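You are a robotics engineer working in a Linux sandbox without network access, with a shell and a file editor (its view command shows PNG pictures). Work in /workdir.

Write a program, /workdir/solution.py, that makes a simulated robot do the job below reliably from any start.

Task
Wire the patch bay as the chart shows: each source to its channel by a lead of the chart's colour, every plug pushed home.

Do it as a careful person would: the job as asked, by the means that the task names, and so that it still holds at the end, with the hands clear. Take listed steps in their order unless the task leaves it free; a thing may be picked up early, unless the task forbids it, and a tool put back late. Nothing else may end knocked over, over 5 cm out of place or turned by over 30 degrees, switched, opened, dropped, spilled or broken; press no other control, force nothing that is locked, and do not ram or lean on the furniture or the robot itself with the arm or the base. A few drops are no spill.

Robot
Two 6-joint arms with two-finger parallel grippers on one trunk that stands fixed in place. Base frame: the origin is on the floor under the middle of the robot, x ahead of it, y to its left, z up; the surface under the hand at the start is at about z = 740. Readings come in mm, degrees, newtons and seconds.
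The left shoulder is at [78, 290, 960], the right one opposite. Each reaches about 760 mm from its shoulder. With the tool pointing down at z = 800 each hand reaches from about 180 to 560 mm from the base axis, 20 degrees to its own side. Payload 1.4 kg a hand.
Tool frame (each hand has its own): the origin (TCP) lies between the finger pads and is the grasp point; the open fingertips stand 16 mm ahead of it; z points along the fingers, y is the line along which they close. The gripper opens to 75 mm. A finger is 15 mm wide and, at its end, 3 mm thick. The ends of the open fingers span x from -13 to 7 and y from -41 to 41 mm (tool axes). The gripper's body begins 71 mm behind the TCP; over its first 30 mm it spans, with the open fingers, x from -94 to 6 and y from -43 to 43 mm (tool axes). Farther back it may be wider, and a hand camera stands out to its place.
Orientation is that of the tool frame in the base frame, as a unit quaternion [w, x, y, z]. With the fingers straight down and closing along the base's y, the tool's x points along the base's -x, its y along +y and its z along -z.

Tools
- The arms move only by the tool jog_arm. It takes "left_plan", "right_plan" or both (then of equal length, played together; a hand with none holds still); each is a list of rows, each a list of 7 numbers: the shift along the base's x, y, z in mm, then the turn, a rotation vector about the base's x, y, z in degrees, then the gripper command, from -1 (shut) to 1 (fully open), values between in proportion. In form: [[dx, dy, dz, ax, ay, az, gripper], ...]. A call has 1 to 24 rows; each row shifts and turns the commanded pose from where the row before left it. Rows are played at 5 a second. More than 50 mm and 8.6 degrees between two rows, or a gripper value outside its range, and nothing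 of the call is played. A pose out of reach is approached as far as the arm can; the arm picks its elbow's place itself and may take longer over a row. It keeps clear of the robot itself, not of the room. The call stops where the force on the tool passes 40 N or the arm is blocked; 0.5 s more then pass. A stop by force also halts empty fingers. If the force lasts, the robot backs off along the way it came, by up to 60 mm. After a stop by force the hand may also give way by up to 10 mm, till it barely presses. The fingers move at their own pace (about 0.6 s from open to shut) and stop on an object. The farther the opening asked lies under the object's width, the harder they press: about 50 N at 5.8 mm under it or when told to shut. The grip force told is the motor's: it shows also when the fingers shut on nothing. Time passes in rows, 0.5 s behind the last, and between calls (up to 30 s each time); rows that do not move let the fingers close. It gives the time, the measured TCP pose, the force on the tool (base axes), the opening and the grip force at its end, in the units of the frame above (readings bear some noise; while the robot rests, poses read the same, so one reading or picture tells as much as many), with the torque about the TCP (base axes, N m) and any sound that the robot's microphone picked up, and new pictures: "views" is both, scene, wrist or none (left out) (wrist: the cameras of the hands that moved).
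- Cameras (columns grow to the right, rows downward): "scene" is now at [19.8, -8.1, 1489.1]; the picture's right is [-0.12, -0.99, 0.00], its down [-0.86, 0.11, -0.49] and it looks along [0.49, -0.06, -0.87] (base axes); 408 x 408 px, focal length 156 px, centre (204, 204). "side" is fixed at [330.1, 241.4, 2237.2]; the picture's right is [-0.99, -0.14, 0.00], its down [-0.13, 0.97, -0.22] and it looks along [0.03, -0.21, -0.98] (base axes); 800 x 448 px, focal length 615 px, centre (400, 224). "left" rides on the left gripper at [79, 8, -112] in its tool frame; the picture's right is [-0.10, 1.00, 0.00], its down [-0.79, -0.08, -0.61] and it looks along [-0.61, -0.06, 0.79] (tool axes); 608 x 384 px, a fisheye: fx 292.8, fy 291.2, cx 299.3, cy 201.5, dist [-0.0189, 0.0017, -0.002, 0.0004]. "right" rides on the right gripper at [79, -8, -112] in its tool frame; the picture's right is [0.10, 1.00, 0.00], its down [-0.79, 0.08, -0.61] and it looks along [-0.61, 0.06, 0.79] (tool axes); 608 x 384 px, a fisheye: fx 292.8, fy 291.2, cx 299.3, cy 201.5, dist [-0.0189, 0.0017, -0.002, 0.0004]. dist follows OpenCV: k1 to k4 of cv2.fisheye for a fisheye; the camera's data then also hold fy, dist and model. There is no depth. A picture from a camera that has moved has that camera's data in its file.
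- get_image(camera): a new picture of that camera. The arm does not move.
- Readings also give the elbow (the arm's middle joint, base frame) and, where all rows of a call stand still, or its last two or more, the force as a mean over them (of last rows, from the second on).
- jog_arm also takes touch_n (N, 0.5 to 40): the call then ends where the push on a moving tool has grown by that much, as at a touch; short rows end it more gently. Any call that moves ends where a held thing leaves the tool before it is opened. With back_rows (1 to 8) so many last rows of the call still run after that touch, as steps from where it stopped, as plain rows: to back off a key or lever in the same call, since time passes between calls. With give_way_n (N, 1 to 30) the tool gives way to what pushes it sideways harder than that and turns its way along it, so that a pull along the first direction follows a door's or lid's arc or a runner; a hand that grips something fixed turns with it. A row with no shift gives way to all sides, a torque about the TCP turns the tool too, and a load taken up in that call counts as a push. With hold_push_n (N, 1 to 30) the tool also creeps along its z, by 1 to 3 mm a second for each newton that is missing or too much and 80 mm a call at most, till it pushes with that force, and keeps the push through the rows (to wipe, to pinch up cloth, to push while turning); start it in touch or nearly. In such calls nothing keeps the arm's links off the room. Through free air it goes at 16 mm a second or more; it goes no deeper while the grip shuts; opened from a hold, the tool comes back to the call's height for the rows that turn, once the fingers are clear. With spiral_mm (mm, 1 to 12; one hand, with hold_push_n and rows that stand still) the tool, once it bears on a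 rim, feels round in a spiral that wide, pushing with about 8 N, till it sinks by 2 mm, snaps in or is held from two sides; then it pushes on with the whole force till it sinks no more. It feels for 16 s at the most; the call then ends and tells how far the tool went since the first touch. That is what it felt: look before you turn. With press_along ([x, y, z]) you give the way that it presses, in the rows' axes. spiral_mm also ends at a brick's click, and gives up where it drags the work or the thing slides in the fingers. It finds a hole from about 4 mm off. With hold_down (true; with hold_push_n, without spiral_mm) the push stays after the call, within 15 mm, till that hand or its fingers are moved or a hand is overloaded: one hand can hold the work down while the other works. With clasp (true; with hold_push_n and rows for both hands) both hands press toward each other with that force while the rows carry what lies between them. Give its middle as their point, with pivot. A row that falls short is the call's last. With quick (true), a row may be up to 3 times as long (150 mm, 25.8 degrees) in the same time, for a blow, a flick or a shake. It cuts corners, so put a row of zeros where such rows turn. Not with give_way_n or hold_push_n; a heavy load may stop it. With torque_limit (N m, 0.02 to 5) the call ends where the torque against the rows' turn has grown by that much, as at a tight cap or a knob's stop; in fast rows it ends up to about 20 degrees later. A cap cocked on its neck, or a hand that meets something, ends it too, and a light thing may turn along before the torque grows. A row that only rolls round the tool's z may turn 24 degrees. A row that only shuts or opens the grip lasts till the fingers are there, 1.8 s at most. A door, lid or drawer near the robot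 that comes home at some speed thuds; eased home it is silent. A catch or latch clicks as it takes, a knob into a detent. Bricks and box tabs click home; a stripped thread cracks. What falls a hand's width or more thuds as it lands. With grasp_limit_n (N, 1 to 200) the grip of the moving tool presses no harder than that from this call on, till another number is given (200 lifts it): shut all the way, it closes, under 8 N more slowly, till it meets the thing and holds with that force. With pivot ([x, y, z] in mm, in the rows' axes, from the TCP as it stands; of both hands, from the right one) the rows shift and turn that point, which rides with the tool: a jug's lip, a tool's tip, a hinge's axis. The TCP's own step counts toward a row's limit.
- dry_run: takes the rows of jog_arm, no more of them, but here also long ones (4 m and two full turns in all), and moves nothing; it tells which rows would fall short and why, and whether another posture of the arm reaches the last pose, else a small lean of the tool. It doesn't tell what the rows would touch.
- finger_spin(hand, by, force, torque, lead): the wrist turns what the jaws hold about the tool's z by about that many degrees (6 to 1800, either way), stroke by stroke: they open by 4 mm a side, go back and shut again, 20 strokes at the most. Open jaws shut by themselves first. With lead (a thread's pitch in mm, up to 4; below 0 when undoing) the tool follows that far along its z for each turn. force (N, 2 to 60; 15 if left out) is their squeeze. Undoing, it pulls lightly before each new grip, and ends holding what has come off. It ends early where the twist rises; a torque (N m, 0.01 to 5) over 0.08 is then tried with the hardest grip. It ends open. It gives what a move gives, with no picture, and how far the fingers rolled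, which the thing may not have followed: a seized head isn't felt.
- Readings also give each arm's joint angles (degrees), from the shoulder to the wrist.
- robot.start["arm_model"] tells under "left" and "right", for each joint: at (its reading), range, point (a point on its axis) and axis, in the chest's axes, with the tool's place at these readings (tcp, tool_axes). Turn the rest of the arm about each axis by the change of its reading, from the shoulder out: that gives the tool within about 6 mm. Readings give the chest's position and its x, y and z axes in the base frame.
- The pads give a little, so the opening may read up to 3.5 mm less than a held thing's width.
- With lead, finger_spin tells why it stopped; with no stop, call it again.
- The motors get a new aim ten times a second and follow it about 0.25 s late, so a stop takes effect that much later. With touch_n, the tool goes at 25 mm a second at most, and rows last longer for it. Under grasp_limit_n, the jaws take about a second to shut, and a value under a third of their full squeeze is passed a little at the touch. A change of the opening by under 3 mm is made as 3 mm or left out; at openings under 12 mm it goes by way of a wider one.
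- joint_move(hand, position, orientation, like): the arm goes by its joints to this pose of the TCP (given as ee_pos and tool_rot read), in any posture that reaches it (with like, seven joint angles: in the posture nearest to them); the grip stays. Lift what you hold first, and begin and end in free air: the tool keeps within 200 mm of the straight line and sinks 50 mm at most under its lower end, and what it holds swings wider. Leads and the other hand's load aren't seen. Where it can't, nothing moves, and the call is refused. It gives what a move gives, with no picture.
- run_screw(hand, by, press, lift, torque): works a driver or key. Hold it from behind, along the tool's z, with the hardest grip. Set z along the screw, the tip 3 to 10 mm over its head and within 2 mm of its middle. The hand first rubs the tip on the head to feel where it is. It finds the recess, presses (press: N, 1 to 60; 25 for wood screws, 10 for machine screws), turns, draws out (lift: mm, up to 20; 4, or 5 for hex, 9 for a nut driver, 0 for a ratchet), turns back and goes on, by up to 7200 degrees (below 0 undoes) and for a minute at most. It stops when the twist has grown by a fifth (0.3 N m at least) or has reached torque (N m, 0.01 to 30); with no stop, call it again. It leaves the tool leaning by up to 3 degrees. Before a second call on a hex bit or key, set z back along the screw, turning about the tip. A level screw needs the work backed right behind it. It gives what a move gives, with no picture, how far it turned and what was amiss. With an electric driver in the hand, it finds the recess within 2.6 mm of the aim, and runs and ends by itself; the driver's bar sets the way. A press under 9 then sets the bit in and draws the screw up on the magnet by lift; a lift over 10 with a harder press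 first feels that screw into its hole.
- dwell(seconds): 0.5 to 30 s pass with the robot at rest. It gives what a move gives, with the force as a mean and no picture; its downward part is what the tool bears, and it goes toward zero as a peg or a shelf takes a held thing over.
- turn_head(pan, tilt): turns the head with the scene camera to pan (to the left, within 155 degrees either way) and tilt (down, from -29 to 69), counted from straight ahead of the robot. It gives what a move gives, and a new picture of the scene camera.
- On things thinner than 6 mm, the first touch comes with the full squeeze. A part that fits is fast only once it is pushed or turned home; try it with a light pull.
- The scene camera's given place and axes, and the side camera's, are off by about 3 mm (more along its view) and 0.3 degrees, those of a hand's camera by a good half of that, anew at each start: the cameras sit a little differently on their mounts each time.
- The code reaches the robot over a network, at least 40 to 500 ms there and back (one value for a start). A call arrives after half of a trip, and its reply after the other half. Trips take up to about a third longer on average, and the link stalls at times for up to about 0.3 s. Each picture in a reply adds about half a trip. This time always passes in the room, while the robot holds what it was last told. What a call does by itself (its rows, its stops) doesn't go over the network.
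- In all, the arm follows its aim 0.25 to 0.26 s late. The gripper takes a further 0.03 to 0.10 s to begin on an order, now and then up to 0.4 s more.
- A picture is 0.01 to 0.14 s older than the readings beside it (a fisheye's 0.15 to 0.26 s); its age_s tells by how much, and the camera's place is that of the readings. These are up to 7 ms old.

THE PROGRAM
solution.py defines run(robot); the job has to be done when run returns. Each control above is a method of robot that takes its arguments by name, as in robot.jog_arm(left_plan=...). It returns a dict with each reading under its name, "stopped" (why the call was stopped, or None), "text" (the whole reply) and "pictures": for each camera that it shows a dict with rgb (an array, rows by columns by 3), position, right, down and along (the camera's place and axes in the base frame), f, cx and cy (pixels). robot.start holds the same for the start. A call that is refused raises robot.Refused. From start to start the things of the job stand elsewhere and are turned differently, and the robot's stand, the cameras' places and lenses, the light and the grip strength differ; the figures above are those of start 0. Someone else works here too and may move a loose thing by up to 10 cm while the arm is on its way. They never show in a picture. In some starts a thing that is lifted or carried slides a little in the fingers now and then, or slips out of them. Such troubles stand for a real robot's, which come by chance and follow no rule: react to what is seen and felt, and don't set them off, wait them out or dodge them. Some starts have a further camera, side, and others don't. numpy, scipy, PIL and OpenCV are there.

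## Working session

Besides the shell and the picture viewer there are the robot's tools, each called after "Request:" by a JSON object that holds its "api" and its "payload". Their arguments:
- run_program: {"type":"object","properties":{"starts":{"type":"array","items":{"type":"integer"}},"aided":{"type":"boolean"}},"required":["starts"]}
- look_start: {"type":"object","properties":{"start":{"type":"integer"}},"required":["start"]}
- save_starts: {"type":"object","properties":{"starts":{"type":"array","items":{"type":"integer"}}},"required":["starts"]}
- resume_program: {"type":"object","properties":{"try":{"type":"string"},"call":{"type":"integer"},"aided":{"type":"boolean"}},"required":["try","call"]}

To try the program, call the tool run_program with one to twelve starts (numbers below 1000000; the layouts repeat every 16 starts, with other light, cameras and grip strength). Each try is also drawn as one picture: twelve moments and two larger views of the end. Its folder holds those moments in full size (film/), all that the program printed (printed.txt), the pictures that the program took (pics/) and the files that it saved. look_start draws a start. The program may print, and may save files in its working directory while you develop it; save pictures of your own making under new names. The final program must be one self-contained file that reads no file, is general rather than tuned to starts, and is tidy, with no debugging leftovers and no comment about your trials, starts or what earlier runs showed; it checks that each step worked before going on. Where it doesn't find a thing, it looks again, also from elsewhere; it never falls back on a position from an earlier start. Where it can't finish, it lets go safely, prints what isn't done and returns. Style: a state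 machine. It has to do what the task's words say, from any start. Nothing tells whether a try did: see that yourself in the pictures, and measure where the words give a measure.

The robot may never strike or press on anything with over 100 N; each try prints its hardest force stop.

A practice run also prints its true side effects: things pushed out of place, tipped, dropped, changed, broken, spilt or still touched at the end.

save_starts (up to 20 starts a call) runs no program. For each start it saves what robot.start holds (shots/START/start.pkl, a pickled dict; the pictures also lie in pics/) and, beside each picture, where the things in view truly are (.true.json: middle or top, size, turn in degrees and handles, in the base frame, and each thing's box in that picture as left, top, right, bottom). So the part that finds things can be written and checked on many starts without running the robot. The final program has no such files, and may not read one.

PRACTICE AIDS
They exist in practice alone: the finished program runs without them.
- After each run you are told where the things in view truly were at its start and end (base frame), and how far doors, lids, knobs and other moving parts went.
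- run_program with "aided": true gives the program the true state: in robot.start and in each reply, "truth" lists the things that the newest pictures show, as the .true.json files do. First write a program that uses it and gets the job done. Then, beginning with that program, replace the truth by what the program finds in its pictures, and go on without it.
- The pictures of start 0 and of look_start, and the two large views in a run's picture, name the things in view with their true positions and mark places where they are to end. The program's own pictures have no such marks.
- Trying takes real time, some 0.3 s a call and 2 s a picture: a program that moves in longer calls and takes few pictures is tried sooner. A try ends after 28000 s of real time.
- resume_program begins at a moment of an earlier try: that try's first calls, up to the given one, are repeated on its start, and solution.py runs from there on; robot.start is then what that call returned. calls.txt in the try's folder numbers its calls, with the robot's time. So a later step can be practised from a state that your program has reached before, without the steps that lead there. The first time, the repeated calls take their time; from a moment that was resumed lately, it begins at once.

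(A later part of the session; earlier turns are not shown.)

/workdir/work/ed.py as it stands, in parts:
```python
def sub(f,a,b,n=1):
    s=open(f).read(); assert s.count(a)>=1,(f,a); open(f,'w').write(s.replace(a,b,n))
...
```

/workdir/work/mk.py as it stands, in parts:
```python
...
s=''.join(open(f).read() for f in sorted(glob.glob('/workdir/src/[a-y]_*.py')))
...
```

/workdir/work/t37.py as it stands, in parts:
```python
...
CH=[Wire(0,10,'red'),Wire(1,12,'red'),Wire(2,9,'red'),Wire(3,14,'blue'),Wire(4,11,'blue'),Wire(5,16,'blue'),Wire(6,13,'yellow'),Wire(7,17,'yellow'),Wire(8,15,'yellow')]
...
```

```bash
cd /workdir; cat work/dev.py work/mk.py work/ed.py work/dbg.py; cat work/t37.py; ls runs | tail -5; nproc; free -m; df -h /workdir | tail -1
```

```text
# ===== development harness =====
import pickle,time,sys,types,base64,zlib,traceback,builtins
np.set_printoptions(precision=1,suppress=True,linewidth=220)
_F=open('out.txt','w'); LOG=[]; CALL=[0]; NOW=[0.0]; _LF=open('log.pkl','wb')
_T0=time.time()
def say(*a): _F.write('[%d %.0fs] '%(CALL[0],NOW[0])+' '.join(map(str,a))+'\n'); _F.flush()
_NP=[0]
def print(*a):
    say('PRINT',*a); _NP[0]+=1
    if _NP[0]<6 or str(a[0]).startswith(('Not done','The bay')): builtins.print(CALL[0],str(a[0])[:200])
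_m=types.ModuleType('sol'); sys.modules['sol']=_m
def _pack(v):
    d=dict(v.__dict__); d['rgb']=cv2.imencode('.jpg',v.rgb,[cv2.IMWRITE_JPEG_QUALITY,97,cv2.IMWRITE_JPEG_SAMPLING_FACTOR,cv2.IMWRITE_JPEG_SAMPLING_FACTOR_444])[1].tobytes()
    d['layers']={'clear':cv2.imencode('.png',v.layers['clear'].astype(np.uint8))[1].tobytes()}; return d
def _unpack(v,d):
    v.__dict__.update(d); v.rgb=cv2.imdecode(np.frombuffer(d['rgb'],np.uint8),1); v.layers={'clear':cv2.imdecode(np.frombuffer(d['layers']['clear'],np.uint8),0).astype(np.float32)}
View.__getstate__=_pack; View.__setstate__=_unpack
Arm.__getstate__=lambda s:{k:v for k,v in s.__dict__.items() if k!='robot'}
for _k,_v in list(globals().items()):
    if isinstance(_v,type) and (_v.__module__==__name__ or _k in('State','Wire','Hold','Move')): _v.__module__='sol'; setattr(_m,_k,_v)
def record(kind,**k): pickle.dump(dict(k,kind=kind,call=CALL[0],t=NOW[0]),_LF); _LF.flush()
_take=Arm.take; _send=Arm.send; SENDER=[None]
def send(s,*a): SENDER[0]=s; return _send(s,*a)
Arm.send=send
def take(s,reply):
    aim=s.aim; _take(s,reply)
    if s is not SENDER[0]: return
    CALL[0]+=1; NOW[0]=reply['t']
    who=[f.name for f in traceback.extract_stack()[:-1] if f.name not in ('play','run','<module>','take','wrapped','send','_run_code','_run_module_as_main')][-4:]
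    F=reply.get(s.hand+'_mean force',reply[s.hand+'_wrist_force'])
    extra=[l for l in reply['text'].split('\n') if l.split(':')[0] not in reply or 'sound' in l or 'reach' in l]
    pic=s.hand in reply['pictures']
    say(' ',s.hand[0],'/'.join(who),s.pose.origin,angles_of(s.pose.axes),'lag',aim-s.reading,'F',F,'w',s.width,'PIC'*pic,reply['stopped'] or '',extra or '')
    record('call',hand=s.hand,who=who,aim=aim,reading=s.reading,pose=s.pose,F=F,width=s.width,view=s.view if pic else None,mount=s.mount)
Arm.take=take
def snapshot(obj): record('state',blob=zlib.compress(pickle.dumps(obj)))

def _wrap(cls,name,f):
    old=getattr(cls,name)
    def wrapped(self,*a,**k):
        r=old(self,*a,**k); f(self,r,*a); return r
    setattr(cls,name,wrapped)
def hs(p):
    q=p.moved(PLUGGING_GRIPS[0].tool); return '%s pitch %.1f yaw %.1f q %.2f'%(q.centre,np.degrees(np.arcsin(q.axis[2])),q.yaw,p.quality)
def ls(l): return l.colour[0]+('' if l.jack is None else '@%d'%l.jack)+'/'.join('(%d,%d,%d)'%(*p.centre[:2],p.yaw) for p in l.plugs)
_wrap(Fitter,'tip_place',lambda s,r,arm,j:say('TIP',j,r,'held',hs(arm.held),'dir',100*(s.seen_bay.axes.T@arm.pose.axes@arm.held.axis)[1:],'bay',s.seen_bay([0,0,50]),'%.1f'%yaw_of(s.seen_bay.axes[:,0])))
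_wrap(Fitter,'pick',lambda s,r,arm,p,g,*a:say('PICKED',p.colour,p.centre,round(p.yaw),(g.tilt,g.roll,g.swing),'w',arm.width,hs(arm.held)))
_wrap(Fitter,'depth_seen',lambda s,r,v,j,c:say('DEPTH',j,r))
_wrap(Cell,'note',lambda s,r,v:say('LEADS',' '.join(map(ls,s.leads))))

def jn(j): return 'UL'[j//9]+str(j%9+1)
def bp(s,p): return '(%d,%d,%d)'%(*s.bay.inverse(p.centre)[:2],wrap(p.yaw-yaw_of(s.bay.axes[:,0])))
def _state(name):
    old=getattr(Job,name)
    def wrapped(s):
        if name in('plan_state','enter_state','check_state','inspect_state','recover_state','search_state'): snapshot(s)
        t=time.process_time(); say('STATE',name); r=old(s)
        if name=='plan_state' and r is State.PICK:
            m=s.current; h=m.hold
            say('MOVE',jn(m.jack),h.arm.hand,m.lead.colour,'SHIFT'*s.shifting,'from',bp(s,h.plug),'grip',(h.grip.tilt,h.grip.roll,h.grip.swing),'cost %.1f'%h.cost,'land '+bp(s,m.landing) if m.landing else '','cpu %.1f'%(time.process_time()-t))
        if name=='read_chart_state': say('CHART',s.chart,s.bay.origin,yaw_of(s.bay.axes[:,0]))
        return r
    setattr(Job,name,wrapped)
for _n in [n for n in dir(Job) if n.endswith('_state')]: _state(_n)
_wrap(Job,'find_mate',lambda s,r,j,e:say('MATE',jn(j),r,'expected',s.bay.inverse(e)[:2],[bp(s,l.plugs[0]) for l in s.leads if l.jack==j]))
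def run(robot):
    try:
        if 'RESUME' in globals():
            job=pickle.loads(zlib.decompress(base64.b64decode(RESUME)))
            for a in job.arms: a.robot=robot
        else: job=Job(robot)
        job.run(); say('END bay',job.bay.origin,job.seen_bay.origin,'setbacks',job.setbacks,'real',time.time()-_T0,'cpu',time.process_time(),time.ctime(_T0)); snapshot(job)
    except Exception: say('CRASH',traceback.format_exc()[-1500:]); builtins.print('CRASH')
import sys,pickle,glob,base64
s=''.join(open(f).read() for f in sorted(glob.glob('/workdir/src/[a-y]_*.py')))
s+=open('/workdir/work/dev.py').read()
for f in sys.argv[1:]:
    if ':' in f:
        name,call=f.split(':'); g={}; exec(open('/workdir/work/dbg.py').read(),g)
        r=[r for r in g['load'](name) if r['kind']=='state' and r['call']<=int(call)][-1]; print('resume at call',r['call'])
        s+='\nRESUME=%r\nCALL[0]=%d\n'%(base64.b64encode(r['blob']),r['call'])
    else: s+=open(f).read()
open('/workdir/solution.py','w').write(s); print('built',len(s))
def sub(f,a,b,n=1):
    s=open(f).read(); assert s.count(a)>=1,(f,a); open(f,'w').write(s.replace(a,b,n))
def between(f,a,b,new):
    s=open(f).read(); i=s.index(a); j=s.index(b,i) if b else len(s); open(f,'w').write(s[:i]+new+s[j:])
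A,B,C,D,E_,F,G,H,I,J,K=['/workdir/src/'+n+'.py' for n in 'a_base b_arm c_plug d_bay e_table f_chart g_grip h_cell i_fitter j_plan k_job'.split()]
import sys,pickle,glob,time,types,zlib,os
src=''.join(open(f).read() for f in sorted(glob.glob('/workdir/src/[a-y]_*.py')))
exec(compile(src,'sol','exec'))
np.set_printoptions(precision=2,suppress=True,linewidth=200)
_m=types.ModuleType('sol'); sys.modules['sol']=_m; _m.__dict__.update(globals())
def _unpack(v,d):
    v.__dict__.update(d); v.rgb=cv2.imdecode(np.frombuffer(d['rgb'],np.uint8),1); v.layers={'clear':cv2.imdecode(np.frombuffer(d['layers']['clear'],np.uint8),0).astype(np.float32)}
View.__setstate__=_unpack
def load(run,calls=None):
    d=run if '/' in run else glob.glob(f'/workdir/runs/{run}*')[0]; f=open(d+'/log.pkl','rb')
    while True:
        try: r=pickle.load(f)
        except Exception: return
        if calls is None or r['call'] in calls: yield r
def state(run,call=10**9): return pickle.loads(zlib.decompress([r['blob'] for r in load(run) if r['kind']=='state' and r['call']<=call][-1]))
def qmat(q): return Rotation.from_quat([q[1],q[2],q[3],q[0]]).as_matrix()
def draw(view,plug,size=50,k=5,label=None):
    uv,n,w=plug_edges(view,plug.centre,plug.axis,14); c=np.round(view.project(plug.centre)).astype(int)
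    big=cv2.copyMakeBorder(view.rgb,200,200,200,200,0); c=np.clip(c,-100,[700,480])
    im=cv2.resize(big[200+c[1]-size:200+c[1]+size,200+c[0]-size:200+c[0]+size],None,fx=k,fy=k,interpolation=cv2.INTER_CUBIC)
    im=(255*(im/255.)**0.7).astype(np.uint8)
    pin,_=outline(view.camera.origin,plug.centre,plug.axis,(17,47),(3.2,3.2),6)
    for p,ww in list(zip(uv,w))+[(p,-1) for p in view.project(pin)]:
        if ww: cv2.circle(im,tuple(np.round((p-c+size+0.5)*k-0.5).astype(int).tolist()),1,(0,255,0) if ww>0 else (255,0,255),-1)
    im=im[::-1,::-1].copy()
    if label: cv2.putText(im,label,(3,14),0,0.5,(0,255,255),1)
    return im
def upright_pic(view,label='',k=1.0):
    im=cv2.resize(view.rgb[::-1,::-1],None,fx=k,fy=k,interpolation=cv2.INTER_AREA if k<1 else cv2.INTER_CUBIC); cv2.putText(im,str(label),(3,16),0,0.55,(0,255,255),2); return im
def sheet(ims,cols,name='/workdir/work/m.png'):
    ims=list(ims)
    while len(ims)%cols: ims.append(np.zeros_like(ims[0]))
    cv2.imwrite(name,np.vstack([np.hstack(ims[i:i+cols]) for i in range(0,len(ims),cols)])[...,::-1])
exec(open('/workdir/work/dbg.py').read())
CH=[Wire(0,10,'red'),Wire(1,12,'red'),Wire(2,9,'red'),Wire(3,14,'blue'),Wire(4,11,'blue'),Wire(5,16,'blue'),Wire(6,13,'yellow'),Wire(7,17,'yellow'),Wire(8,15,'yellow')]
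_m.TableTop=type('TableTop',(),{})
def mk(s):
    run=glob.glob(f'/workdir/runs/01[01]_start{s}')[0]; o=state(run); c=object.__new__(Planner); c.__dict__.update(o.__dict__)
    c.chart=CH; c.dropped=set(); c.failures=[]; c.reaches={}; c.filled={}
    c.leads=[Lead(col,[Plug(col,*p,0.9) for p in ps],cord) for col,ps,cord in pickle.load(open(f'/workdir/work/leads{s}.pkl','rb'))]
    c.leads=[l for l in c.leads if len(l.plugs)==2 or len(l.cord)>12]
    c.note_table(); return c
def jn(j): return 'UL'[j//9]+str(j%9+1)
def plot(c,lab):
    im=np.full((230,540,3),235,np.uint8); P=lambda p:np.round(c.bay.inverse(p)[...,[1,0]]*-0.5+[280,110]).astype(np.int32)
    cv2.fillPoly(im,[P(c.bay([(0,214,0),(110,214,0),(110,-214,0),(0,-214,0)]))],(120,120,120))
    h=c.table.points[c.table.vertices]; cv2.polylines(im,[P(np.c_[h,0*h[:,0]])],True,(180,180,180))
    for l in c.leads+c.loops:
        col=dict(red=(220,0,0),blue=(0,60,255),yellow=(200,160,0))[l.colour]; cv2.polylines(im,[P(l.cord)],False,col,1,cv2.LINE_AA)
        for p in l.plugs: cv2.line(im,P(p.centre-17*p.axis).tolist(),P(p.centre+17*p.axis).tolist(),col,5); cv2.line(im,P(p.centre).tolist(),P(p.tip).tolist(),(0,0,0),1)
    cv2.putText(im,lab,(150,20),0,0.5,(0,0,0),1); return im
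if __name__=='__main__':
 ims=[]
 for s in map(int,sys.argv[1:]):
  c=mk(s); out=[]; t=time.time(); first=plot(c,'start %d'%s)
  print(s,c.bay.origin,' '.join(jn(j)+''.join(a.hand[0] for a in c.takers(j)) for j in range(18)))
  for n in range(30):
    m=c.next_move()
    if m is None: break
    if not m.lead.plugs:
        out.append('unknown '+m.lead.colour); c.filled[m.jack]=m.lead.colour; c.leads.append(c.half_plugged(m.jack,m.landing)); continue
    loc='(%d,%d)'%tuple(c.bay.inverse(m.lead.plugs[0].centre)[:2])
    if m.hold is None:
        h=c.hold_for_shift(m.lead,m.takers)
        if h.grip is None or not np.isfinite(h.cost): out.append('STUCK'+loc); break
        cost,laid=c.best_spot(h.arm,h.grip.held('red'),c.spots(m.lead,m.takers)); c.leads.remove(m.lead); c.leads.append(laid)
        out.append('shift %s%s %s(%d,%d,%d) c%.1f->(%d,%d,%d)'%(m.lead.colour[0],loc,h.arm.hand[0],h.grip.tilt,h.grip.roll,h.grip.swing,h.cost,*c.bay.inverse(laid.plugs[0].centre)[:2],laid.plugs[0].yaw))
    else:
        c.leads.remove(m.lead); c.filled[m.jack]=m.lead.colour
        if m.landing: c.leads.append(c.half_plugged(m.jack,m.landing))
        out.append('%s%s%s c%.1f'%(jn(m.jack),m.hold.arm.hand[0],loc+'->%d'%c.bay.inverse(m.landing.centre)[1] if m.landing else '',m.cost))
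    if len(sys.argv)==2: ims.append(plot(c,out[-1]))
  print('   %.0fs'%(time.time()-t),' | '.join(out)); ims.append(first)
 sheet(ims,3)
015_start11
016_start0
016_start3
017_start3
018_start3
2
               total        used        free      shared  buff/cache   available
Mem:            3984         327        3570          13         312        3657
Swap:              0           0           0
/dev/vda        252G  3.1G   79G   4% /
```

```bash
cd /workdir; python3 work/mk.py; python3 -m pyflakes solution.py 2>/dev/null | head; timeout 500 python3 work/t37.py 0 3 7 11 2>&1 | tail -20
```

```text
built 106786
Traceback (most recent call last):
  File "/workdir/work/t37.py", line 23, in <module>
    print(s,c.bay.origin,' '.join(jn(j)+''.join(a.hand[0] for a in c.takers(j)) for j in range(18)))
                         ~~~~~~~~^^^^^^^^^^^^^^^^^^^^^^^^^^^^^^^^^^^^^^^^^^^^^^^^^^^^^^^^^^^^^^^^^^
  File "/workdir/work/t37.py", line 23, in <genexpr>
    print(s,c.bay.origin,' '.join(jn(j)+''.join(a.hand[0] for a in c.takers(j)) for j in range(18)))
                                                                   ~~~~~~~~^^^
  File "sol", line 1545, in takers
AttributeError: 'Arm' object has no attribute 'fellow'. Did you mean: 'follow'?
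```

```bash
cd /workdir; python3 - <<'E'
exec(open('work/ed.py').read())
sub('work/t37.py',"c.chart=CH;","c.left.fellow,c.right.fellow=c.right,c.left; c.chart=CH;")
E
timeout 550 python3 work/t37.py 0 3 7 11 2>&1 | tail -20
```

```text
0 [466.53 -89.09 740.  ] U1l U2rl U3rl U4rl U5rl U6rl U7rl U8r U9r L1l L2rl L3rl L4rl L5rl L6rl L7rl L8r L9r
   9s L6r(-142,73)->116 c0.0 | L4r(-132,-195)->-191 c1.4 | U4r c0.0 | L3l(-151,277)->-72 c0.0 | L1l(12,324)->271 c0.0 | U3r c0.0 | L2r(164,-318)->227 c2.0 | U1l c0.0 | U2l c0.0 | L5l(-27,291)->235 c0.2 | U5l c0.0 | L8r(62,-286)->-292 c0.7 | U6r c0.0 | L9r(-51,-286)->-271 c1.5 | U8r c0.0 | shift y(212,302) l(35,10,0) c4.3->(-150,-210,-63) | L7r(-150,-210)->-248 c0.2 | U9r c0.0 | U7r c0.0
3 [484.8  -32.87 740.  ] U1l U2rl U3rl U4rl U5rl U6rl U7rl U8r U9r L1l L2rl L3rl L4rl L5rl L6rl L7rl L8rl L9r
   9s L3r(-116,96)->-7 c0.0 | L1l(21,289)->81 c0.0 | U3l c3.0 | L5l(-12,239)->235 c0.2 | U5l c0.0 | L2r(-159,-157)->-103 c0.0 | U1l c0.0 | L4r(140,-311)->-51 c0.6 | U2l c0.0 | L6l(-136,265)->-139 c1.3 | U4l c0.0 | L8r(66,-284)->-227 c0.3 | U6r c0.0 | L9r(-7,-291)->-271 c0.3 | U8r c0.0 | shift y(232,272) l(35,20,20) c7.1->(-150,-239,-59) | L7r(-150,-239)->-247 c0.2 | U9r c0.0 | U7r c0.0
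7 [463.89 -19.51 740.  ] U1l U2rl U3rl U4rl U5rl U6rl U7rl U8rl U9r L1l L2rl L3rl L4rl L5rl L6rl L7rl L8rl L9r
   11s L6r(-121,66)->51 c0.2 | L4r(-111,-212)->-191 c0.2 | U4r c0.0 | L3l(-187,206)->-72 c2.4 | shift r(172,-283) r(20,-10,-30) c7.4->(-100,150,36) | L1l(-100,150)->271 c2.6 | U3r c0.0 | L2l(29,340)->227 c0.6 | U1l c3.0 | U2l c0.0 | L5l(-65,294)->235 c2.8 | U5l c0.0 | L8r(121,-317)->-227 c1.1 | U6r c0.0 | L9r(50,-313)->-271 c1.5 | U8r c0.0 | L7l(221,293)->-183 c4.6 | U9r c3.3 | U7r c2.0
11 [ 445.55 -186.81  740.  ] U1l U2rl U3rl U4rl U5rl U6r U7r U8r U9r L1l L2rl L3rl L4rl L5rl L6r L7r L8r L9r
   9s L8r(-67,43)->-292 c0.6 | L3l(-76,178)->-7 c0.1 | shift r(290,-276) r(20,-30,-10) c7.3->(-99,0,-66) | L1l(-99,0)->271 c0.0 | U3r c0.0 | L2r(-69,-216)->292 c1.7 | U1l c0.9 | L4l(38,304)->279 c0.2 | U2r c0.0 | L5l(114,335)->234 c0.2 | U5l c0.0 | L6r(124,-306)->-139 c2.2 | U4r c3.0 | U6r c0.0 | L9r(-2,-295)->-335 c1.9 | U8r c0.0 | L7r(-60,302)->-323 c2.8 | U9r c0.0 | U7r c0.0
```

```bash
cd /workdir; python3 - <<'E'
exec(open('work/ed.py').read())
sub('work/dev.py',"view=s.view if pic else None,mount=s.mount)","view=s.view if pic else None,mount=s.mount,truth=reply.get('truth'))")
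E
python3 work/mk.py
```

```text
built 106811
```

Request:
{"api": "run_program", "payload": {"starts": [0,3,11], "aided": true}}

```text
start 0: the program ran to its end; ended at 3409 s after 1109 calls; force stops 1, the hardest at 40 N; side effects: wp blue lead a on the floor; wp blue lead b on the floor; picture: runs/019_start0/film.png
truly, at the start (base frame, mm): red patch lead middle [504.0, 341.0, 743.0]; red patch plug middle [540.0, 241.0, 747.0], turned 129.0 degrees; red patch plug middle [501.0, 234.0, 747.0], turned 145.0 degrees; red patch lead middle [337.0, -376.0, 743.0]; red patch plug middle [333.0, -269.0, 747.0], turned 132.0 degrees; red patch plug middle [294.0, -278.0, 747.0], turned 159.0 degrees; red patch lead middle [636.0, -510.0, 743.0]; red patch plug middle [659.0, -406.0, 747.0], turned 117.0 degrees; red patch plug middle [620.0, -404.0, 747.0], turned 144.0 degrees; blue patch lead middle [337.0, 304.0, 743.0]; blue patch plug middle [335.0, 197.0, 747.0], turned 0.0 degrees; blue patch plug middle [296.0, 205.0, 747.0], turned 110.0 degrees; blue patch lead middle [541.0, -471.0, 743.0]; blue patch plug middle [562.0, -367.0, 747.0], turned 15.0 degrees; blue patch plug middle [522.0, -366.0, 747.0], turned 108.0 degrees; blue patch lead middle [392.0, -82.0, 743.0]
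truly, at the end (base frame, mm): red patch lead middle [317.0, 68.0, 758.0]; red patch plug middle [223.0, 61.0, 644.0], turned 122.0 degrees; red patch plug middle [479.0, 93.0, 774.0], turned 95.0 degrees; red patch lead middle [370.0, 67.0, 762.0]; red patch plug middle [478.0, 49.0, 774.0], turned -90.0 degrees; red patch plug middle [426.0, -3.0, 758.0], turned -109.0 degrees; red patch lead middle [406.0, 19.0, 772.0]; red patch plug middle [478.0, 50.0, 810.0], turned 89.0 degrees; red patch plug middle [475.0, -39.0, 774.0], turned -87.0 degrees; blue patch lead middle [198.0, -496.0, 6.0]; blue patch plug middle [62.0, -521.0, 8.0], turned -180.0 degrees; blue patch plug middle [242.0, -624.0, 7.0], turned -177.0 degrees; blue patch lead middle [377.0, -31.0, 789.0]; blue patch plug middle [477.0, 6.0, 774.0], turned -93.0 degrees; blue patch plug middle [474.0, -82.0, 810.0], turned 90.0 degrees; blue patch lead middle [414.0, -41.0, 776.0]
61 PICK: the fingers didn't close on the red plug alone
83 ENTER: the right arm: stopped in row 6 (right hand): the held thing left the tool; the commanded pose is now the measured one
165 REGRIP: the right arm: stopped in row 1 (right hand): the force on the tool passed its limit at 40 N (the readings are from after the stop); the commanded pose is now the measured one
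238 PICK: the red plug isn't where it was
302 SEAT: the bay's front doesn't show
1109 Not done: source 1 lacks its red plug; source 3 lacks its red plug; source 6 lacks its blue plug; channel 8 lacks its blue plug

start 3: the program ran to its end; ended at 2707 s after 992 calls; force stops 7, the hardest at 63 N; side effects: none; picture: runs/019_start3/film.png
truly, at the start (base frame, mm): red patch lead middle [514.0, 350.0, 743.0]; red patch plug middle [540.0, 247.0, 747.0], turned 50.0 degrees; red patch plug middle [500.0, 244.0, 747.0], turned 168.0 degrees; red patch lead middle [329.0, -291.0, 743.0]; red patch plug middle [369.0, -191.0, 747.0], turned 108.0 degrees; red patch plug middle [330.0, -184.0, 747.0], turned 135.0 degrees; red patch lead middle [625.0, -451.0, 743.0]; red patch plug middle [667.0, -352.0, 747.0], turned 106.0 degrees; red patch plug middle [628.0, -344.0, 747.0], turned 133.0 degrees; blue patch lead middle [385.0, 324.0, 743.0]; blue patch plug middle [382.0, 218.0, 747.0], turned -7.0 degrees; blue patch plug middle [343.0, 224.0, 747.0], turned 155.0 degrees; blue patch lead middle [542.0, -421.0, 743.0]; blue patch plug middle [553.0, -315.0, 747.0], turned 20.0 degrees; blue patch plug middle [514.0, -318.0, 747.0], turned 113.0 degrees; blue patch lead middle [334.0, -35.0, 743.0]
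truly, at the end (base frame, mm): red patch lead middle [394.0, 206.0, 773.0]; red patch plug middle [496.0, 218.0, 774.0], turned 156.0 degrees; red patch plug middle [451.0, 142.0, 810.0], turned -120.0 degrees; red patch lead middle [366.0, 174.0, 784.0]; red patch plug middle [429.0, 104.0, 774.0], turned -118.0 degrees; red patch plug middle [474.0, 180.0, 810.0], turned -120.0 degrees; red patch lead middle [402.0, 254.0, 782.0]; red patch plug middle [496.0, 218.0, 810.0], turned 56.0 degrees; red patch plug middle [474.0, 180.0, 774.0], turned 60.0 degrees; blue patch lead middle [352.0, 159.0, 768.0]; blue patch plug middle [451.0, 142.0, 774.0], turned -122.0 degrees; blue patch plug middle [343.0, 154.0, 766.0], turned 179.0 degrees; blue patch lead middle [295.0, -293.0, 746.0]; blue patch plug middle [384.0, -379.0, 747.0], turned 48.0 degrees; blue patch plug middle [316.0, -174.0, 747.0], turned -4.0 degrees; blue patch lead middle [333.0, 125.0, 766.0]
267 SEAT: the left arm: stopped in row 11 (left hand): the arm was blocked; the commanded pose is now the measured one
307 PICK: the blue plug isn't where it was
316 PICK: the blue plug isn't where it was
322 PICK: the blue plug isn't where it was
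328 PICK: the blue plug isn't where it was
992 Not done: source 5 lacks its blue plug; source 6 lacks its blue plug; channel 8 lacks its blue plug; source 7 lacks its yellow plug; source 8 lacks its yellow plug; channel 9 lacks its yellow plug; so

start 11: the program ran to its end; ended at 1169 s after 435 calls; force stops 0; side effects: none; picture: runs/019_start11/film.png
truly, at the start (base frame, mm): red patch lead middle [541.0, 205.0, 743.0]; red patch plug middle [551.0, 99.0, 747.0], turned 115.0 degrees; red patch plug middle [511.0, 102.0, 747.0], turned 131.0 degrees; red patch lead middle [293.0, -464.0, 743.0]; red patch plug middle [354.0, -376.0, 747.0], turned 95.0 degrees; red patch plug middle [317.0, -360.0, 747.0], turned 121.0 degrees; red patch lead middle [681.0, -596.0, 743.0]; red patch plug middle [686.0, -489.0, 747.0], turned 127.0 degrees; red patch plug middle [647.0, -494.0, 747.0], turned 154.0 degrees; blue patch lead middle [382.0, 93.0, 747.0]; blue patch plug middle [384.0, -15.0, 747.0], turned 169.0 degrees; blue patch plug middle [345.0, -8.0, 747.0], turned 169.0 degrees; blue patch lead middle [549.0, -599.0, 743.0]; blue patch plug middle [566.0, -493.0, 747.0], turned 17.0 degrees; blue patch plug middle [526.0, -494.0, 747.0], turned 111.0 degrees; blue patch lead middle [395.0, -231.0, 743.0]
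truly, at the end (base frame, mm): red patch lead middle [355.0, 50.0, 787.0]; red patch plug middle [464.0, 27.0, 810.0], turned 58.0 degrees; red patch plug middle [415.0, -45.0, 774.0], turned 57.0 degrees; red patch lead middle [394.0, 106.0, 775.0]; red patch plug middle [464.0, 27.0, 774.0], turned 53.0 degrees; red patch plug middle [489.0, 64.0, 810.0], turned -123.0 degrees; red patch lead middle [691.0, -597.0, 743.0]; red patch plug middle [699.0, -491.0, 747.0], turned 174.0 degrees; red patch plug middle [684.0, -494.0, 747.0], turned 11.0 degrees; blue patch lead middle [337.0, 58.0, 763.0]; blue patch plug middle [303.0, -37.0, 747.0], turned -15.0 degrees; blue patch plug middle [440.0, -9.0, 774.0], turned -126.0 degrees; blue patch lead middle [549.0, -599.0, 743.0]; blue patch plug middle [566.0, -493.0, 747.0], turned 17.0 degrees; blue patch plug middle [526.0, -494.0, 747.0], turned 111.0 degrees; blue patch lead middle [280.0, -31.0, 757.0]
93 PICK: the fingers didn't close on the red plug alone
107 PICK: the fingers didn't close on the red plug alone
120 PICK: the fingers didn't close on the red plug alone
133 PICK: the fingers didn't close on the red plug alone
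148 PICK: the fingers didn't close on the red plug alone
435 Not done: source 3 lacks its red plug; channel 1 lacks its red plug; source 4 lacks its blue plug; source 5 lacks its blue plug; source 6 lacks its blue plug; channel 8 lacks its blue plug; source 7 l
```

```bash
cd /workdir; for s in 0 3 11; do grep -E "END|CRASH" runs/019_start$s/out.txt; done; for s in 0 3 11; do echo == $s; grep -E "MOVE|PRINT|MATE" runs/019_start$s/out.txt | cut -c1-190 | head -70; done
```

```text
[1109 3409s] END bay [469.4 -88.9 740. ] [470.6 -90.8 739.2] setbacks 38 real 5316.13382434845 cpu 350.870861674 Sun Jan  3 08:55:36 2027
[992 2707s] END bay [411.7  63.5 740. ] [414.3  60.9 741.9] setbacks 65 real 4108.477733612061 cpu 243.063000437 Sun Jan  3 08:55:36 2027
[435 1169s] END bay [395.8 -85.2 740. ] [387.4 -85.5 743. ] setbacks 15 real 1497.4099659919739 cpu 93.536998308 Sun Jan  3 08:55:35 2027
== 0
[23 84s] MOVE L6 right blue  from (-142,72,116) grip (42.0, 0, 0) cost 0.0 land (-135,115,72) cpu 1.2
[54 175s] MATE L6 True expected [-135.  116.] ['(-111,35,106)']
[54 175s] MOVE L4 right red  from (155,-325,89) grip (42.0, -7, -20) cost 1.6 land (-135,204,72) cpu 0.8
[61 193s] PRINT PICK: the fingers didn't close on the red plug alone
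[67 206s] MOVE L4 right red  from (155,-319,86) grip (42.0, -14, -10) cost 2.4 land (-135,204,72) cpu 0.9
[83 257s] PRINT ENTER: the right arm: stopped in row 6 (right hand): the held thing left the tool; the commanded pose is now the measured one
[89 271s] MOVE L4 right red  from (-55,43,12) grip (42.0, 0, 0) cost 0.0 land (-135,204,72) cpu 0.8
[119 358s] MATE L4 True expected [-135.  204.] ['(-112,119,89)']
[119 358s] MOVE U4 right blue  from (-111,35,106) grip (42.0, 0, 0) cost 3.0  cpu 0.8
[165 485s] PRINT REGRIP: the right arm: stopped in row 1 (right hand): the force on the tool passed its limit at 40 N (the readings are from after the stop); the commanded pose is now the me
[187 544s] MOVE L2 right red  from (-132,-197,105) grip (42.0, 0, -20) cost 1.2 land (-125,-102,-88) cpu 0.7
[215 625s] MATE L2 True expected [-125. -103.] ['(-129,-15,-82)']
[215 625s] MOVE L8 left blue SHIFT from (-152,282,-100) grip (20, 0, 0.0) cost 1.9 land (-134,-291,-72) cpu 1.6
[236 693s] MOVE U2 right red  from (-112,119,89) grip (42.0, 0, 10) cost 3.3  cpu 0.7
[238 703s] PRINT PICK: the red plug isn't where it was
[243 714s] MATE L4 True expected [-112.   128.1] ['(-34,176,97)']
[243 714s] MOVE U2 left red SHIFT from (-34,176,97) grip (35, 10, -180.0) cost 2.6  cpu 2.0
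[257 756s] MATE L4 True expected [-125.  180.] ['(-88,153,101)']
[257 756s] MOVE U2 right red  from (-88,153,101) grip (42.0, -7, -20) cost 3.0  cpu 0.6
[282 823s] MOVE L1 left red  from (11,325,-84) grip (42.0, 0, 0) cost 0.0 land (-134,336,72) cpu 0.6
[302 883s] PRINT SEAT: the bay's front doesn't show
[313 909s] PRINT REGRIP: the bay's front doesn't show
[325 941s] PRINT SEAT: the bay's front doesn't show
[335 966s] MATE L1 True expected [-135.  336.] ['(-134,322,65)']
[335 966s] MOVE U1 left red  from (-129,-15,-82) grip (42.0, 0, 0) cost 3.0  cpu 0.5
[337 975s] PRINT PICK: the red plug isn't where it was
[343 990s] MATE L2 True expected [-128.5  -24.4] ['(-101,33,-80)']
[343 990s] MOVE L8 right blue  from (-153,209,63) grip (42.0, 0, 0) cost 0.0 land (-134,-291,-72) cpu 0.6
[354 1026s] PRINT ENTER: the bay's front doesn't show
[360 1039s] PRINT ENTER: the bay's front doesn't show
[492 1581s] MOVE U1 left red  from (-101,33,-80) grip (42.0, 0, 0) cost 3.0  cpu 0.4
[494 1591s] PRINT PICK: the red plug isn't where it was
[499 1602s] MATE L2 True expected [-100.   25.] ['(-62,0,-62)']
[499 1602s] MOVE U1 left red  from (-62,0,-62) grip (42.0, 14, 20) cost 2.6  cpu 0.5
[505 1616s] PRINT PICK: the fingers didn't close on the red plug alone
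[511 1631s] MATE L2 True expected [-58.6  -7.6] ['(-66,8,-55)']
[511 1631s] MOVE U1 left red  from (-66,8,-55) grip (42.0, 14, 20) cost 5.8  cpu 0.4
[519 1652s] PRINT PICK: the fingers didn't close on the red plug alone
[525 1666s] MATE L2 True expected [-61.1   0.9] ['(-66,9,-55)']
[525 1666s] MOVE U1 right red SHIFT from (-66,9,-55) grip (35, 20, 0.0) cost 7.1  cpu 1.7
[531 1683s] PRINT PICK: the fingers didn't close on the red plug alone
[536 1693s] MATE L2 True expected [-61.5   2.2] ['(-64,9,-58)']
[536 1693s] MOVE U1 right red SHIFT from (-64,9,-58) grip (35, 20, 10.0) cost 7.9  cpu 1.6
[548 1726s] PRINT PLAN: the right arm: stopped in row 4 (right hand): the held thing left the tool; the commanded pose is now the measured one
[550 1734s] MATE L2 True expected [-100.  240.] ['(-21,151,13)']
[551 1740s] MATE L2 True expected [-13.3 154. ] ['(-45,115,-168)']
[552 1744s] MATE L2 True expected [-54.8 114. ] ['(-68,76,-24)']
[552 1744s] MOVE U1 left red  from (-68,76,-24) grip (42.0, 0, 0) cost 0.0  cpu 0.4
[553 1750s] PRINT PICK: the red plug isn't where it was
[560 1770s] MATE L2 True expected [-60.   72.6] ['(-63,93,-22)']
[560 1770s] MOVE L9 right yellow  from (-11,-277,105) grip (42.0, 0, -20) cost 2.0 land (-135,-271,-60) cpu 0.4
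[581 1836s] PRINT SEAT: the right arm: stopped in row 11 (right hand): the arm was blocked; the commanded pose is now the measured one
[590 1857s] MATE L9 True expected [-135. -271.] ['(-104,-249,-99)']
[590 1857s] MOVE U8 right yellow  from (-104,-249,-99) grip (42.0, 0, 10) cost 0.7  cpu 0.3
[609 1911s] PRINT SEAT: the right arm: stopped in row 10 (right hand): the arm was blocked; the commanded pose is now the measured one
[617 1928s] MOVE L7 left yellow  from (-68,293,-97) grip (42.0, 0, 0) cost 0.1 land (-135,7,60) cpu 0.2
[648 2012s] MATE L7 True expected [-135.    7.] ['(-148,110,79)']
[648 2012s] MOVE U9 right yellow  from (-148,110,79) grip (42.0, 0, 0) cost 3.0  cpu 0.2
[663 2054s] PRINT SEAT: the left arm: the arm is stretched
[666 2058s] PRINT RECOVER: the left arm: the arm is stretched
[681 2102s] PRINT SEAT: the right arm: stopped in row 11 (right hand): the arm was blocked; the commanded pose is now the measured one
[689 2119s] MOVE L5 left yellow  from (165,289,-74) grip (42.0, 7, 0) cost 0.3 land (-124,235,88) cpu 0.2
[720 2207s] MATE L5 True expected [-125.  235.] ['(-123,198,67)']
[720 2207s] MOVE U7 right yellow  from (-123,198,67) grip (42.0, 0, 0) cost 1.0  cpu 0.1
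[751 2293s] PRINT SEAT: the right arm: stopped in row 10 (right hand): the arm was blocked; the commanded pose is now the measured one
[759 2310s] MOVE L3 right blue  from (100,-278,104) grip (42.0, 0, -20) cost 1.3 land (-135,248,72) cpu 0.1
[773 2352s] PRINT ENTER: the bay's front doesn't show
[779 2366s] PRINT ENTER: the bay's front doesn't show
[793 2407s] MOVE L3 right blue  from (-108,-321,-67) grip (42.0, 0, 0) cost 0.0 land (-135,248,72) cpu 0.1
[809 2454s] PRINT ENTER: the bay's front doesn't show
== 3
[22 80s] MOVE L6 right blue  from (-112,88,82) grip (42.0, 0, 0) cost 0.0 land (-135,50,60) cpu 1.3
[51 159s] MATE L6 True expected [-135.   51.] ['(-135,72,67)']
[51 159s] MOVE L4 right red  from (-117,-158,82) grip (42.0, 0, 0) cost 0.0 land (-124,-191,-87) cpu 0.8
[79 236s] MATE L4 True expected [-125. -191.] ['(-135,-110,-78)']
[79 236s] MOVE U4 right blue  from (-135,72,67) grip (42.0, 0, 10) cost 1.0  cpu 0.7
[104 299s] MOVE L3 left blue  from (-109,271,-101) grip (42.0, 0, 10) cost 0.3 land (-135,-6,-60) cpu 0.7
[134 383s] MATE L3 True expected [-135.   -7.] ['(-142,-30,-53)']
[134 383s] MOVE L1 left red  from (60,295,-85) grip (42.0, 0, 0) cost 0.0 land (-135,270,60) cpu 0.6
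[165 467s] MATE L1 True expected [-135.  271.] ['(-102,256,96)']
[165 467s] MOVE U3 right red  from (-102,256,96) grip (42.0, 0, -10) cost 0.3  cpu 0.5
[191 531s] MOVE L2 right red  from (138,-314,79) grip (42.0, -7, -10) cost 0.6 land (-134,36,-60) cpu 0.5
[222 620s] MATE L2 True expected [-135.   37.] ['(-131,4,-44)']
[222 620s] MOVE U1 left red  from (-131,4,-44) grip (42.0, 0, 0) cost 3.0  cpu 0.4
[248 687s] MOVE U2 left red  from (-135,-110,-78) grip (42.0, 0, 0) cost 0.0  cpu 0.4
[267 738s] PRINT SEAT: the left arm: stopped in row 11 (left hand): the arm was blocked; the commanded pose is now the measured one
[276 756s] MOVE L5 left yellow  from (-53,257,-97) grip (42.0, 0, 0) cost 0.0 land (-125,234,88) cpu 0.4
[306 839s] MATE L5 True expected [-125.  235.] ['(-145,164,81)']
[306 839s] MOVE U5 left blue  from (-142,-30,-53) grip (42.0, 0, 0) cost 3.0  cpu 0.3
[307 845s] PRINT PICK: the blue plug isn't where it was
[313 860s] MATE L3 True expected [-137.1  -37.3] ['(-128,1,-106)']
[313 860s] MOVE U5 left blue  from (-128,1,-106) grip (42.0, 0, 10) cost 3.3  cpu 0.3
[316 870s] PRINT PICK: the blue plug isn't where it was
[321 882s] MATE L3 True expected [-131.2   -6.8] ['(-117,-11,-112)']
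[321 882s] MOVE U5 left blue  from (-117,-11,-112) grip (42.0, 0, 20) cost 4.9  cpu 0.3
[322 889s] PRINT PICK: the blue plug isn't where it was
[327 898s] MATE L3 True expected [-121.1  -19.9] ['(-122,-17,-107)']
[327 898s] MOVE U5 left blue  from (-122,-17,-107) grip (42.0, 7, 10) cost 5.7  cpu 0.3
[328 904s] PRINT PICK: the blue plug isn't where it was
[334 919s] MATE L3 True expected [-125.5  -26.2] ['(-127,1,-105)']
[334 919s] MOVE U5 left blue  from (-127,1,-105) grip (42.0, -7, 10) cost 5.7  cpu 0.3
[337 930s] PRINT PICK: the blue plug isn't where it was
[342 941s] MATE L3 True expected [-130.4   -7.6] ['(-117,-12,-111)']
[342 941s] MOVE U5 right blue SHIFT from (-117,-12,-111) grip (20, 0, -180.0) cost 3.3  cpu 1.7
[357 978s] MATE L3 True expected [-125.  -90.] ['(-116,-70,-91)']
[357 978s] MOVE U5 left blue  from (-116,-70,-91) grip (42.0, 0, 0) cost 3.0  cpu 0.3
[381 1032s] PRINT ENTER: the blue plug doesn't show between the fingers
[399 1079s] PRINT ENTER: the blue plug doesn't show between the fingers
[412 1116s] MATE L3 True expected [-100.  270.] ['(-48,112,-28)']
[412 1116s] MOVE L8 right blue  from (-84,181,-8) grip (42.0, 0, 0) cost 3.0 land (-134,-227,-60) cpu 0.5
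[416 1130s] PRINT PICK: the blue plug isn't where it was
[422 1145s] MOVE L8 right blue  from (23,-278,99) grip (42.0, 0, -10) cost 0.5 land (-134,-227,-60) cpu 0.3
[433 1176s] PRINT ENTER: the bay's front doesn't show
[437 1184s] PRINT ENTER: the bay's front doesn't show
[450 1221s] MOVE L8 right blue  from (-101,-348,-22) grip (42.0, 0, 0) cost 0.0 land (-134,-227,-60) cpu 0.3
[458 1244s] PRINT ENTER: the bay's front doesn't show
[462 1251s] PRINT ENTER: the bay's front doesn't show
[475 1288s] MOVE L8 right blue  from (-117,-319,-34) grip (42.0, 0, 0) cost 0.0 land (-134,-227,-60) cpu 0.3
[483 1311s] PRINT ENTER: the bay's front doesn't show
[487 1318s] PRINT ENTER: the bay's front doesn't show
[500 1354s] MOVE L8 right blue  from (-185,-137,56) grip (42.0, 0, 10) cost 0.5 land (-134,-227,-60) cpu 0.4
[508 1377s] PRINT ENTER: the bay's front doesn't show
[512 1385s] PRINT ENTER: the bay's front doesn't show
[525 1421s] MOVE L8 right blue  from (-160,-156,33) grip (42.0, 7, 10) cost 0.9 land (-134,-227,-60) cpu 0.4
[533 1444s] PRINT ENTER: the bay's front doesn't show
[537 1451s] PRINT ENTER: the bay's front doesn't show
[549 1484s] MOVE L8 right blue  from (-97,-205,35) grip (42.0, 0, 0) cost 0.0 land (-134,-227,-60) cpu 0.4
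[557 1506s] PRINT ENTER: the bay's front doesn't show
[561 1514s] PRINT ENTER: the bay's front doesn't show
[574 1551s] MOVE L8 right blue  from (-131,-334,-86) grip (42.0, 0, 10) cost 4.7 land (-134,-227,-60) cpu 0.4
[583 1576s] PRINT ENTER: the bay's front doesn't show
[587 1584s] PRINT ENTER: the bay's front doesn't show
[600 1621s] MOVE L8 right blue  from (-101,-313,-80) grip (42.0, 0, 10) cost 1.7 land (-134,-227,-60) cpu 0.4
[610 1647s] PRINT ENTER: the bay's front doesn't show
[614 1654s] PRINT ENTER: the bay's front doesn't show
[627 1691s] MOVE L9 right yellow  from (-57,-295,97) grip (42.0, 0, -10) cost 0.9 land (-135,-271,-60) cpu 0.3
[636 1716s] PRINT ENTER: the bay's front doesn't show
[640 1724s] PRINT ENTER: the bay's front doesn't show
[653 1760s] MOVE L9 right yellow  from (-90,-253,0) grip (42.0, 0, 0) cost 0.0 land (-135,-271,-60) cpu 0.3
[661 1782s] PRINT ENTER: the bay's front doesn't show
[665 1790s] PRINT ENTER: the bay's front doesn't show
== 11
[26 92s] MOVE L6 right blue  from (-105,34,110) grip (42.0, 0, 0) cost 0.0 land (-135,-139,-60) cpu 1.3
[55 171s] MATE L6 True expected [-135. -139.] ['(-146,-183,-73)']
[55 171s] MOVE L3 left blue  from (-121,177,-94) grip (42.0, 0, 0) cost 0.0 land (-134,-7,-60) cpu 0.8
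[85 256s] MATE L3 True expected [-135.   -7.] ['(-126,-13,-73)']
[85 256s] MOVE L1 right red SHIFT from (246,-289,115) grip (20, -30, -20.0) cost 9.0 land (-135,271,60) cpu 1.7
[93 276s] PRINT PICK: the fingers didn't close on the red plug alone
[99 291s] MOVE L1 right red SHIFT from (255,-290,111) grip (20, -30, -20.0) cost 10.9 land (-135,271,60) cpu 1.8
[107 311s] PRINT PICK: the fingers didn't close on the red plug alone
[113 325s] MOVE L1 right red SHIFT from (252,-288,109) grip (35, -30, -30.0) cost 14.3 land (-135,271,60) cpu 1.9
[120 344s] PRINT PICK: the fingers didn't close on the red plug alone
[126 358s] MOVE L1 right red SHIFT from (258,-289,106) grip (20, -30, -20.0) cost 16.3 land (-135,271,60) cpu 1.8
[133 377s] PRINT PICK: the fingers didn't close on the red plug alone
[140 394s] MOVE L1 right red SHIFT from (266,-294,105) grip (35, -30, -40.0) cost 18.4 land (-135,271,60) cpu 1.8
[148 414s] PRINT PICK: the fingers didn't close on the red plug alone
[154 428s] MOVE L1 right red SHIFT from (257,-288,103) grip (35, -30, -30.0) cost 18.4 land (-135,271,60) cpu 1.8
[161 448s] PRINT PICK: the fingers didn't close on the red plug alone
[168 465s] MOVE L1 right red SHIFT from (266,-295,102) grip (20, -30, -20.0) cost 19.9 land (-135,271,60) cpu 1.8
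[176 486s] PRINT PICK: the fingers didn't close on the red plug alone
[182 500s] MOVE L1 right red SHIFT from (258,-286,102) grip (35, -30, -30.0) cost 21.3 land (-135,271,60) cpu 1.7
[189 519s] PRINT PICK: the fingers didn't close on the red plug alone
[195 533s] MOVE L1 right red SHIFT from (265,-290,101) grip (20, -30, -20.0) cost 22.8 land (-135,271,60) cpu 1.9
[202 552s] PRINT PICK: the fingers didn't close on the red plug alone
[209 568s] MOVE L2 right red  from (-68,-212,78) grip (42.0, 0, -10) cost 0.3 land (-135,292,72) cpu 0.6
[241 658s] MATE L2 True expected [-135.  292.] ['(-125,320,60)']
[241 658s] MOVE U1 left red  from (-125,320,60) grip (42.0, 0, 0) cost 3.0  cpu 0.5
[266 721s] MOVE L4 left red  from (35,305,-85) grip (42.0, 0, 0) cost 0.0 land (-125,279,88) cpu 0.4
[295 798s] MATE L4 True expected [-125.  279.] ['(-136,223,64)']
[295 798s] MOVE U2 right red  from (-136,223,64) grip (42.0, 0, -10) cost 2.7  cpu 0.4
[322 867s] MOVE L5 left yellow  from (102,330,-75) grip (42.0, 0, 0) cost 0.0 land (-125,235,88) cpu 0.3
[358 970s] MATE L5 True expected [-125.  235.] ['(-166,156,87)']
[358 970s] MOVE U5 left blue  from (-126,-13,-73) grip (42.0, 0, 0) cost 3.0  cpu 0.3
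[364 984s] PRINT PICK: the fingers didn't close on the blue plug alone
[370 998s] MATE L3 True expected [-124.2  -22.3] ['(-115,-19,-81)']
[370 998s] MOVE U5 left blue  from (-115,-19,-81) grip (42.0, 0, 10) cost 4.0  cpu 0.3
[380 1023s] PRINT ENTER: the left arm can't reach [ 385. -183.  822.]
[383 1028s] PRINT RECOVER: the left arm can't reach [ 364. -177.  885.]
[395 1062s] MATE L3 True expected [-100.  270.] ['(-163,144,98)']
[395 1062s] MOVE U4 right blue  from (-146,-183,-73) grip (42.0, 0, 0) cost 0.0  cpu 0.3
[397 1071s] PRINT PICK: the blue plug isn't where it was
[405 1094s] MATE L6 True expected [-143.9 -191.8] ['(-180,-55,-67)']
[405 1094s] MOVE U4 left blue  from (-180,-55,-67) grip (42.0, 0, 0) cost 0.0  cpu 0.3
[414 1116s] PRINT ENTER: the left arm can't reach [ 249. -147.  820.]
[417 1122s] PRINT RECOVER: the left arm can't reach [ 244. -143.  884.]
[426 1141s] MATE L6 True expected [-100.   90.] ['(-88,72,-54)']
[435 1169s] PRINT Not done: source 3 lacks its red plug; channel 1 lacks its red plug; source 4 lacks its blue plug; source 5 lacks its blue plug; source 6 lacks its blue plug; channel 8 lac
```

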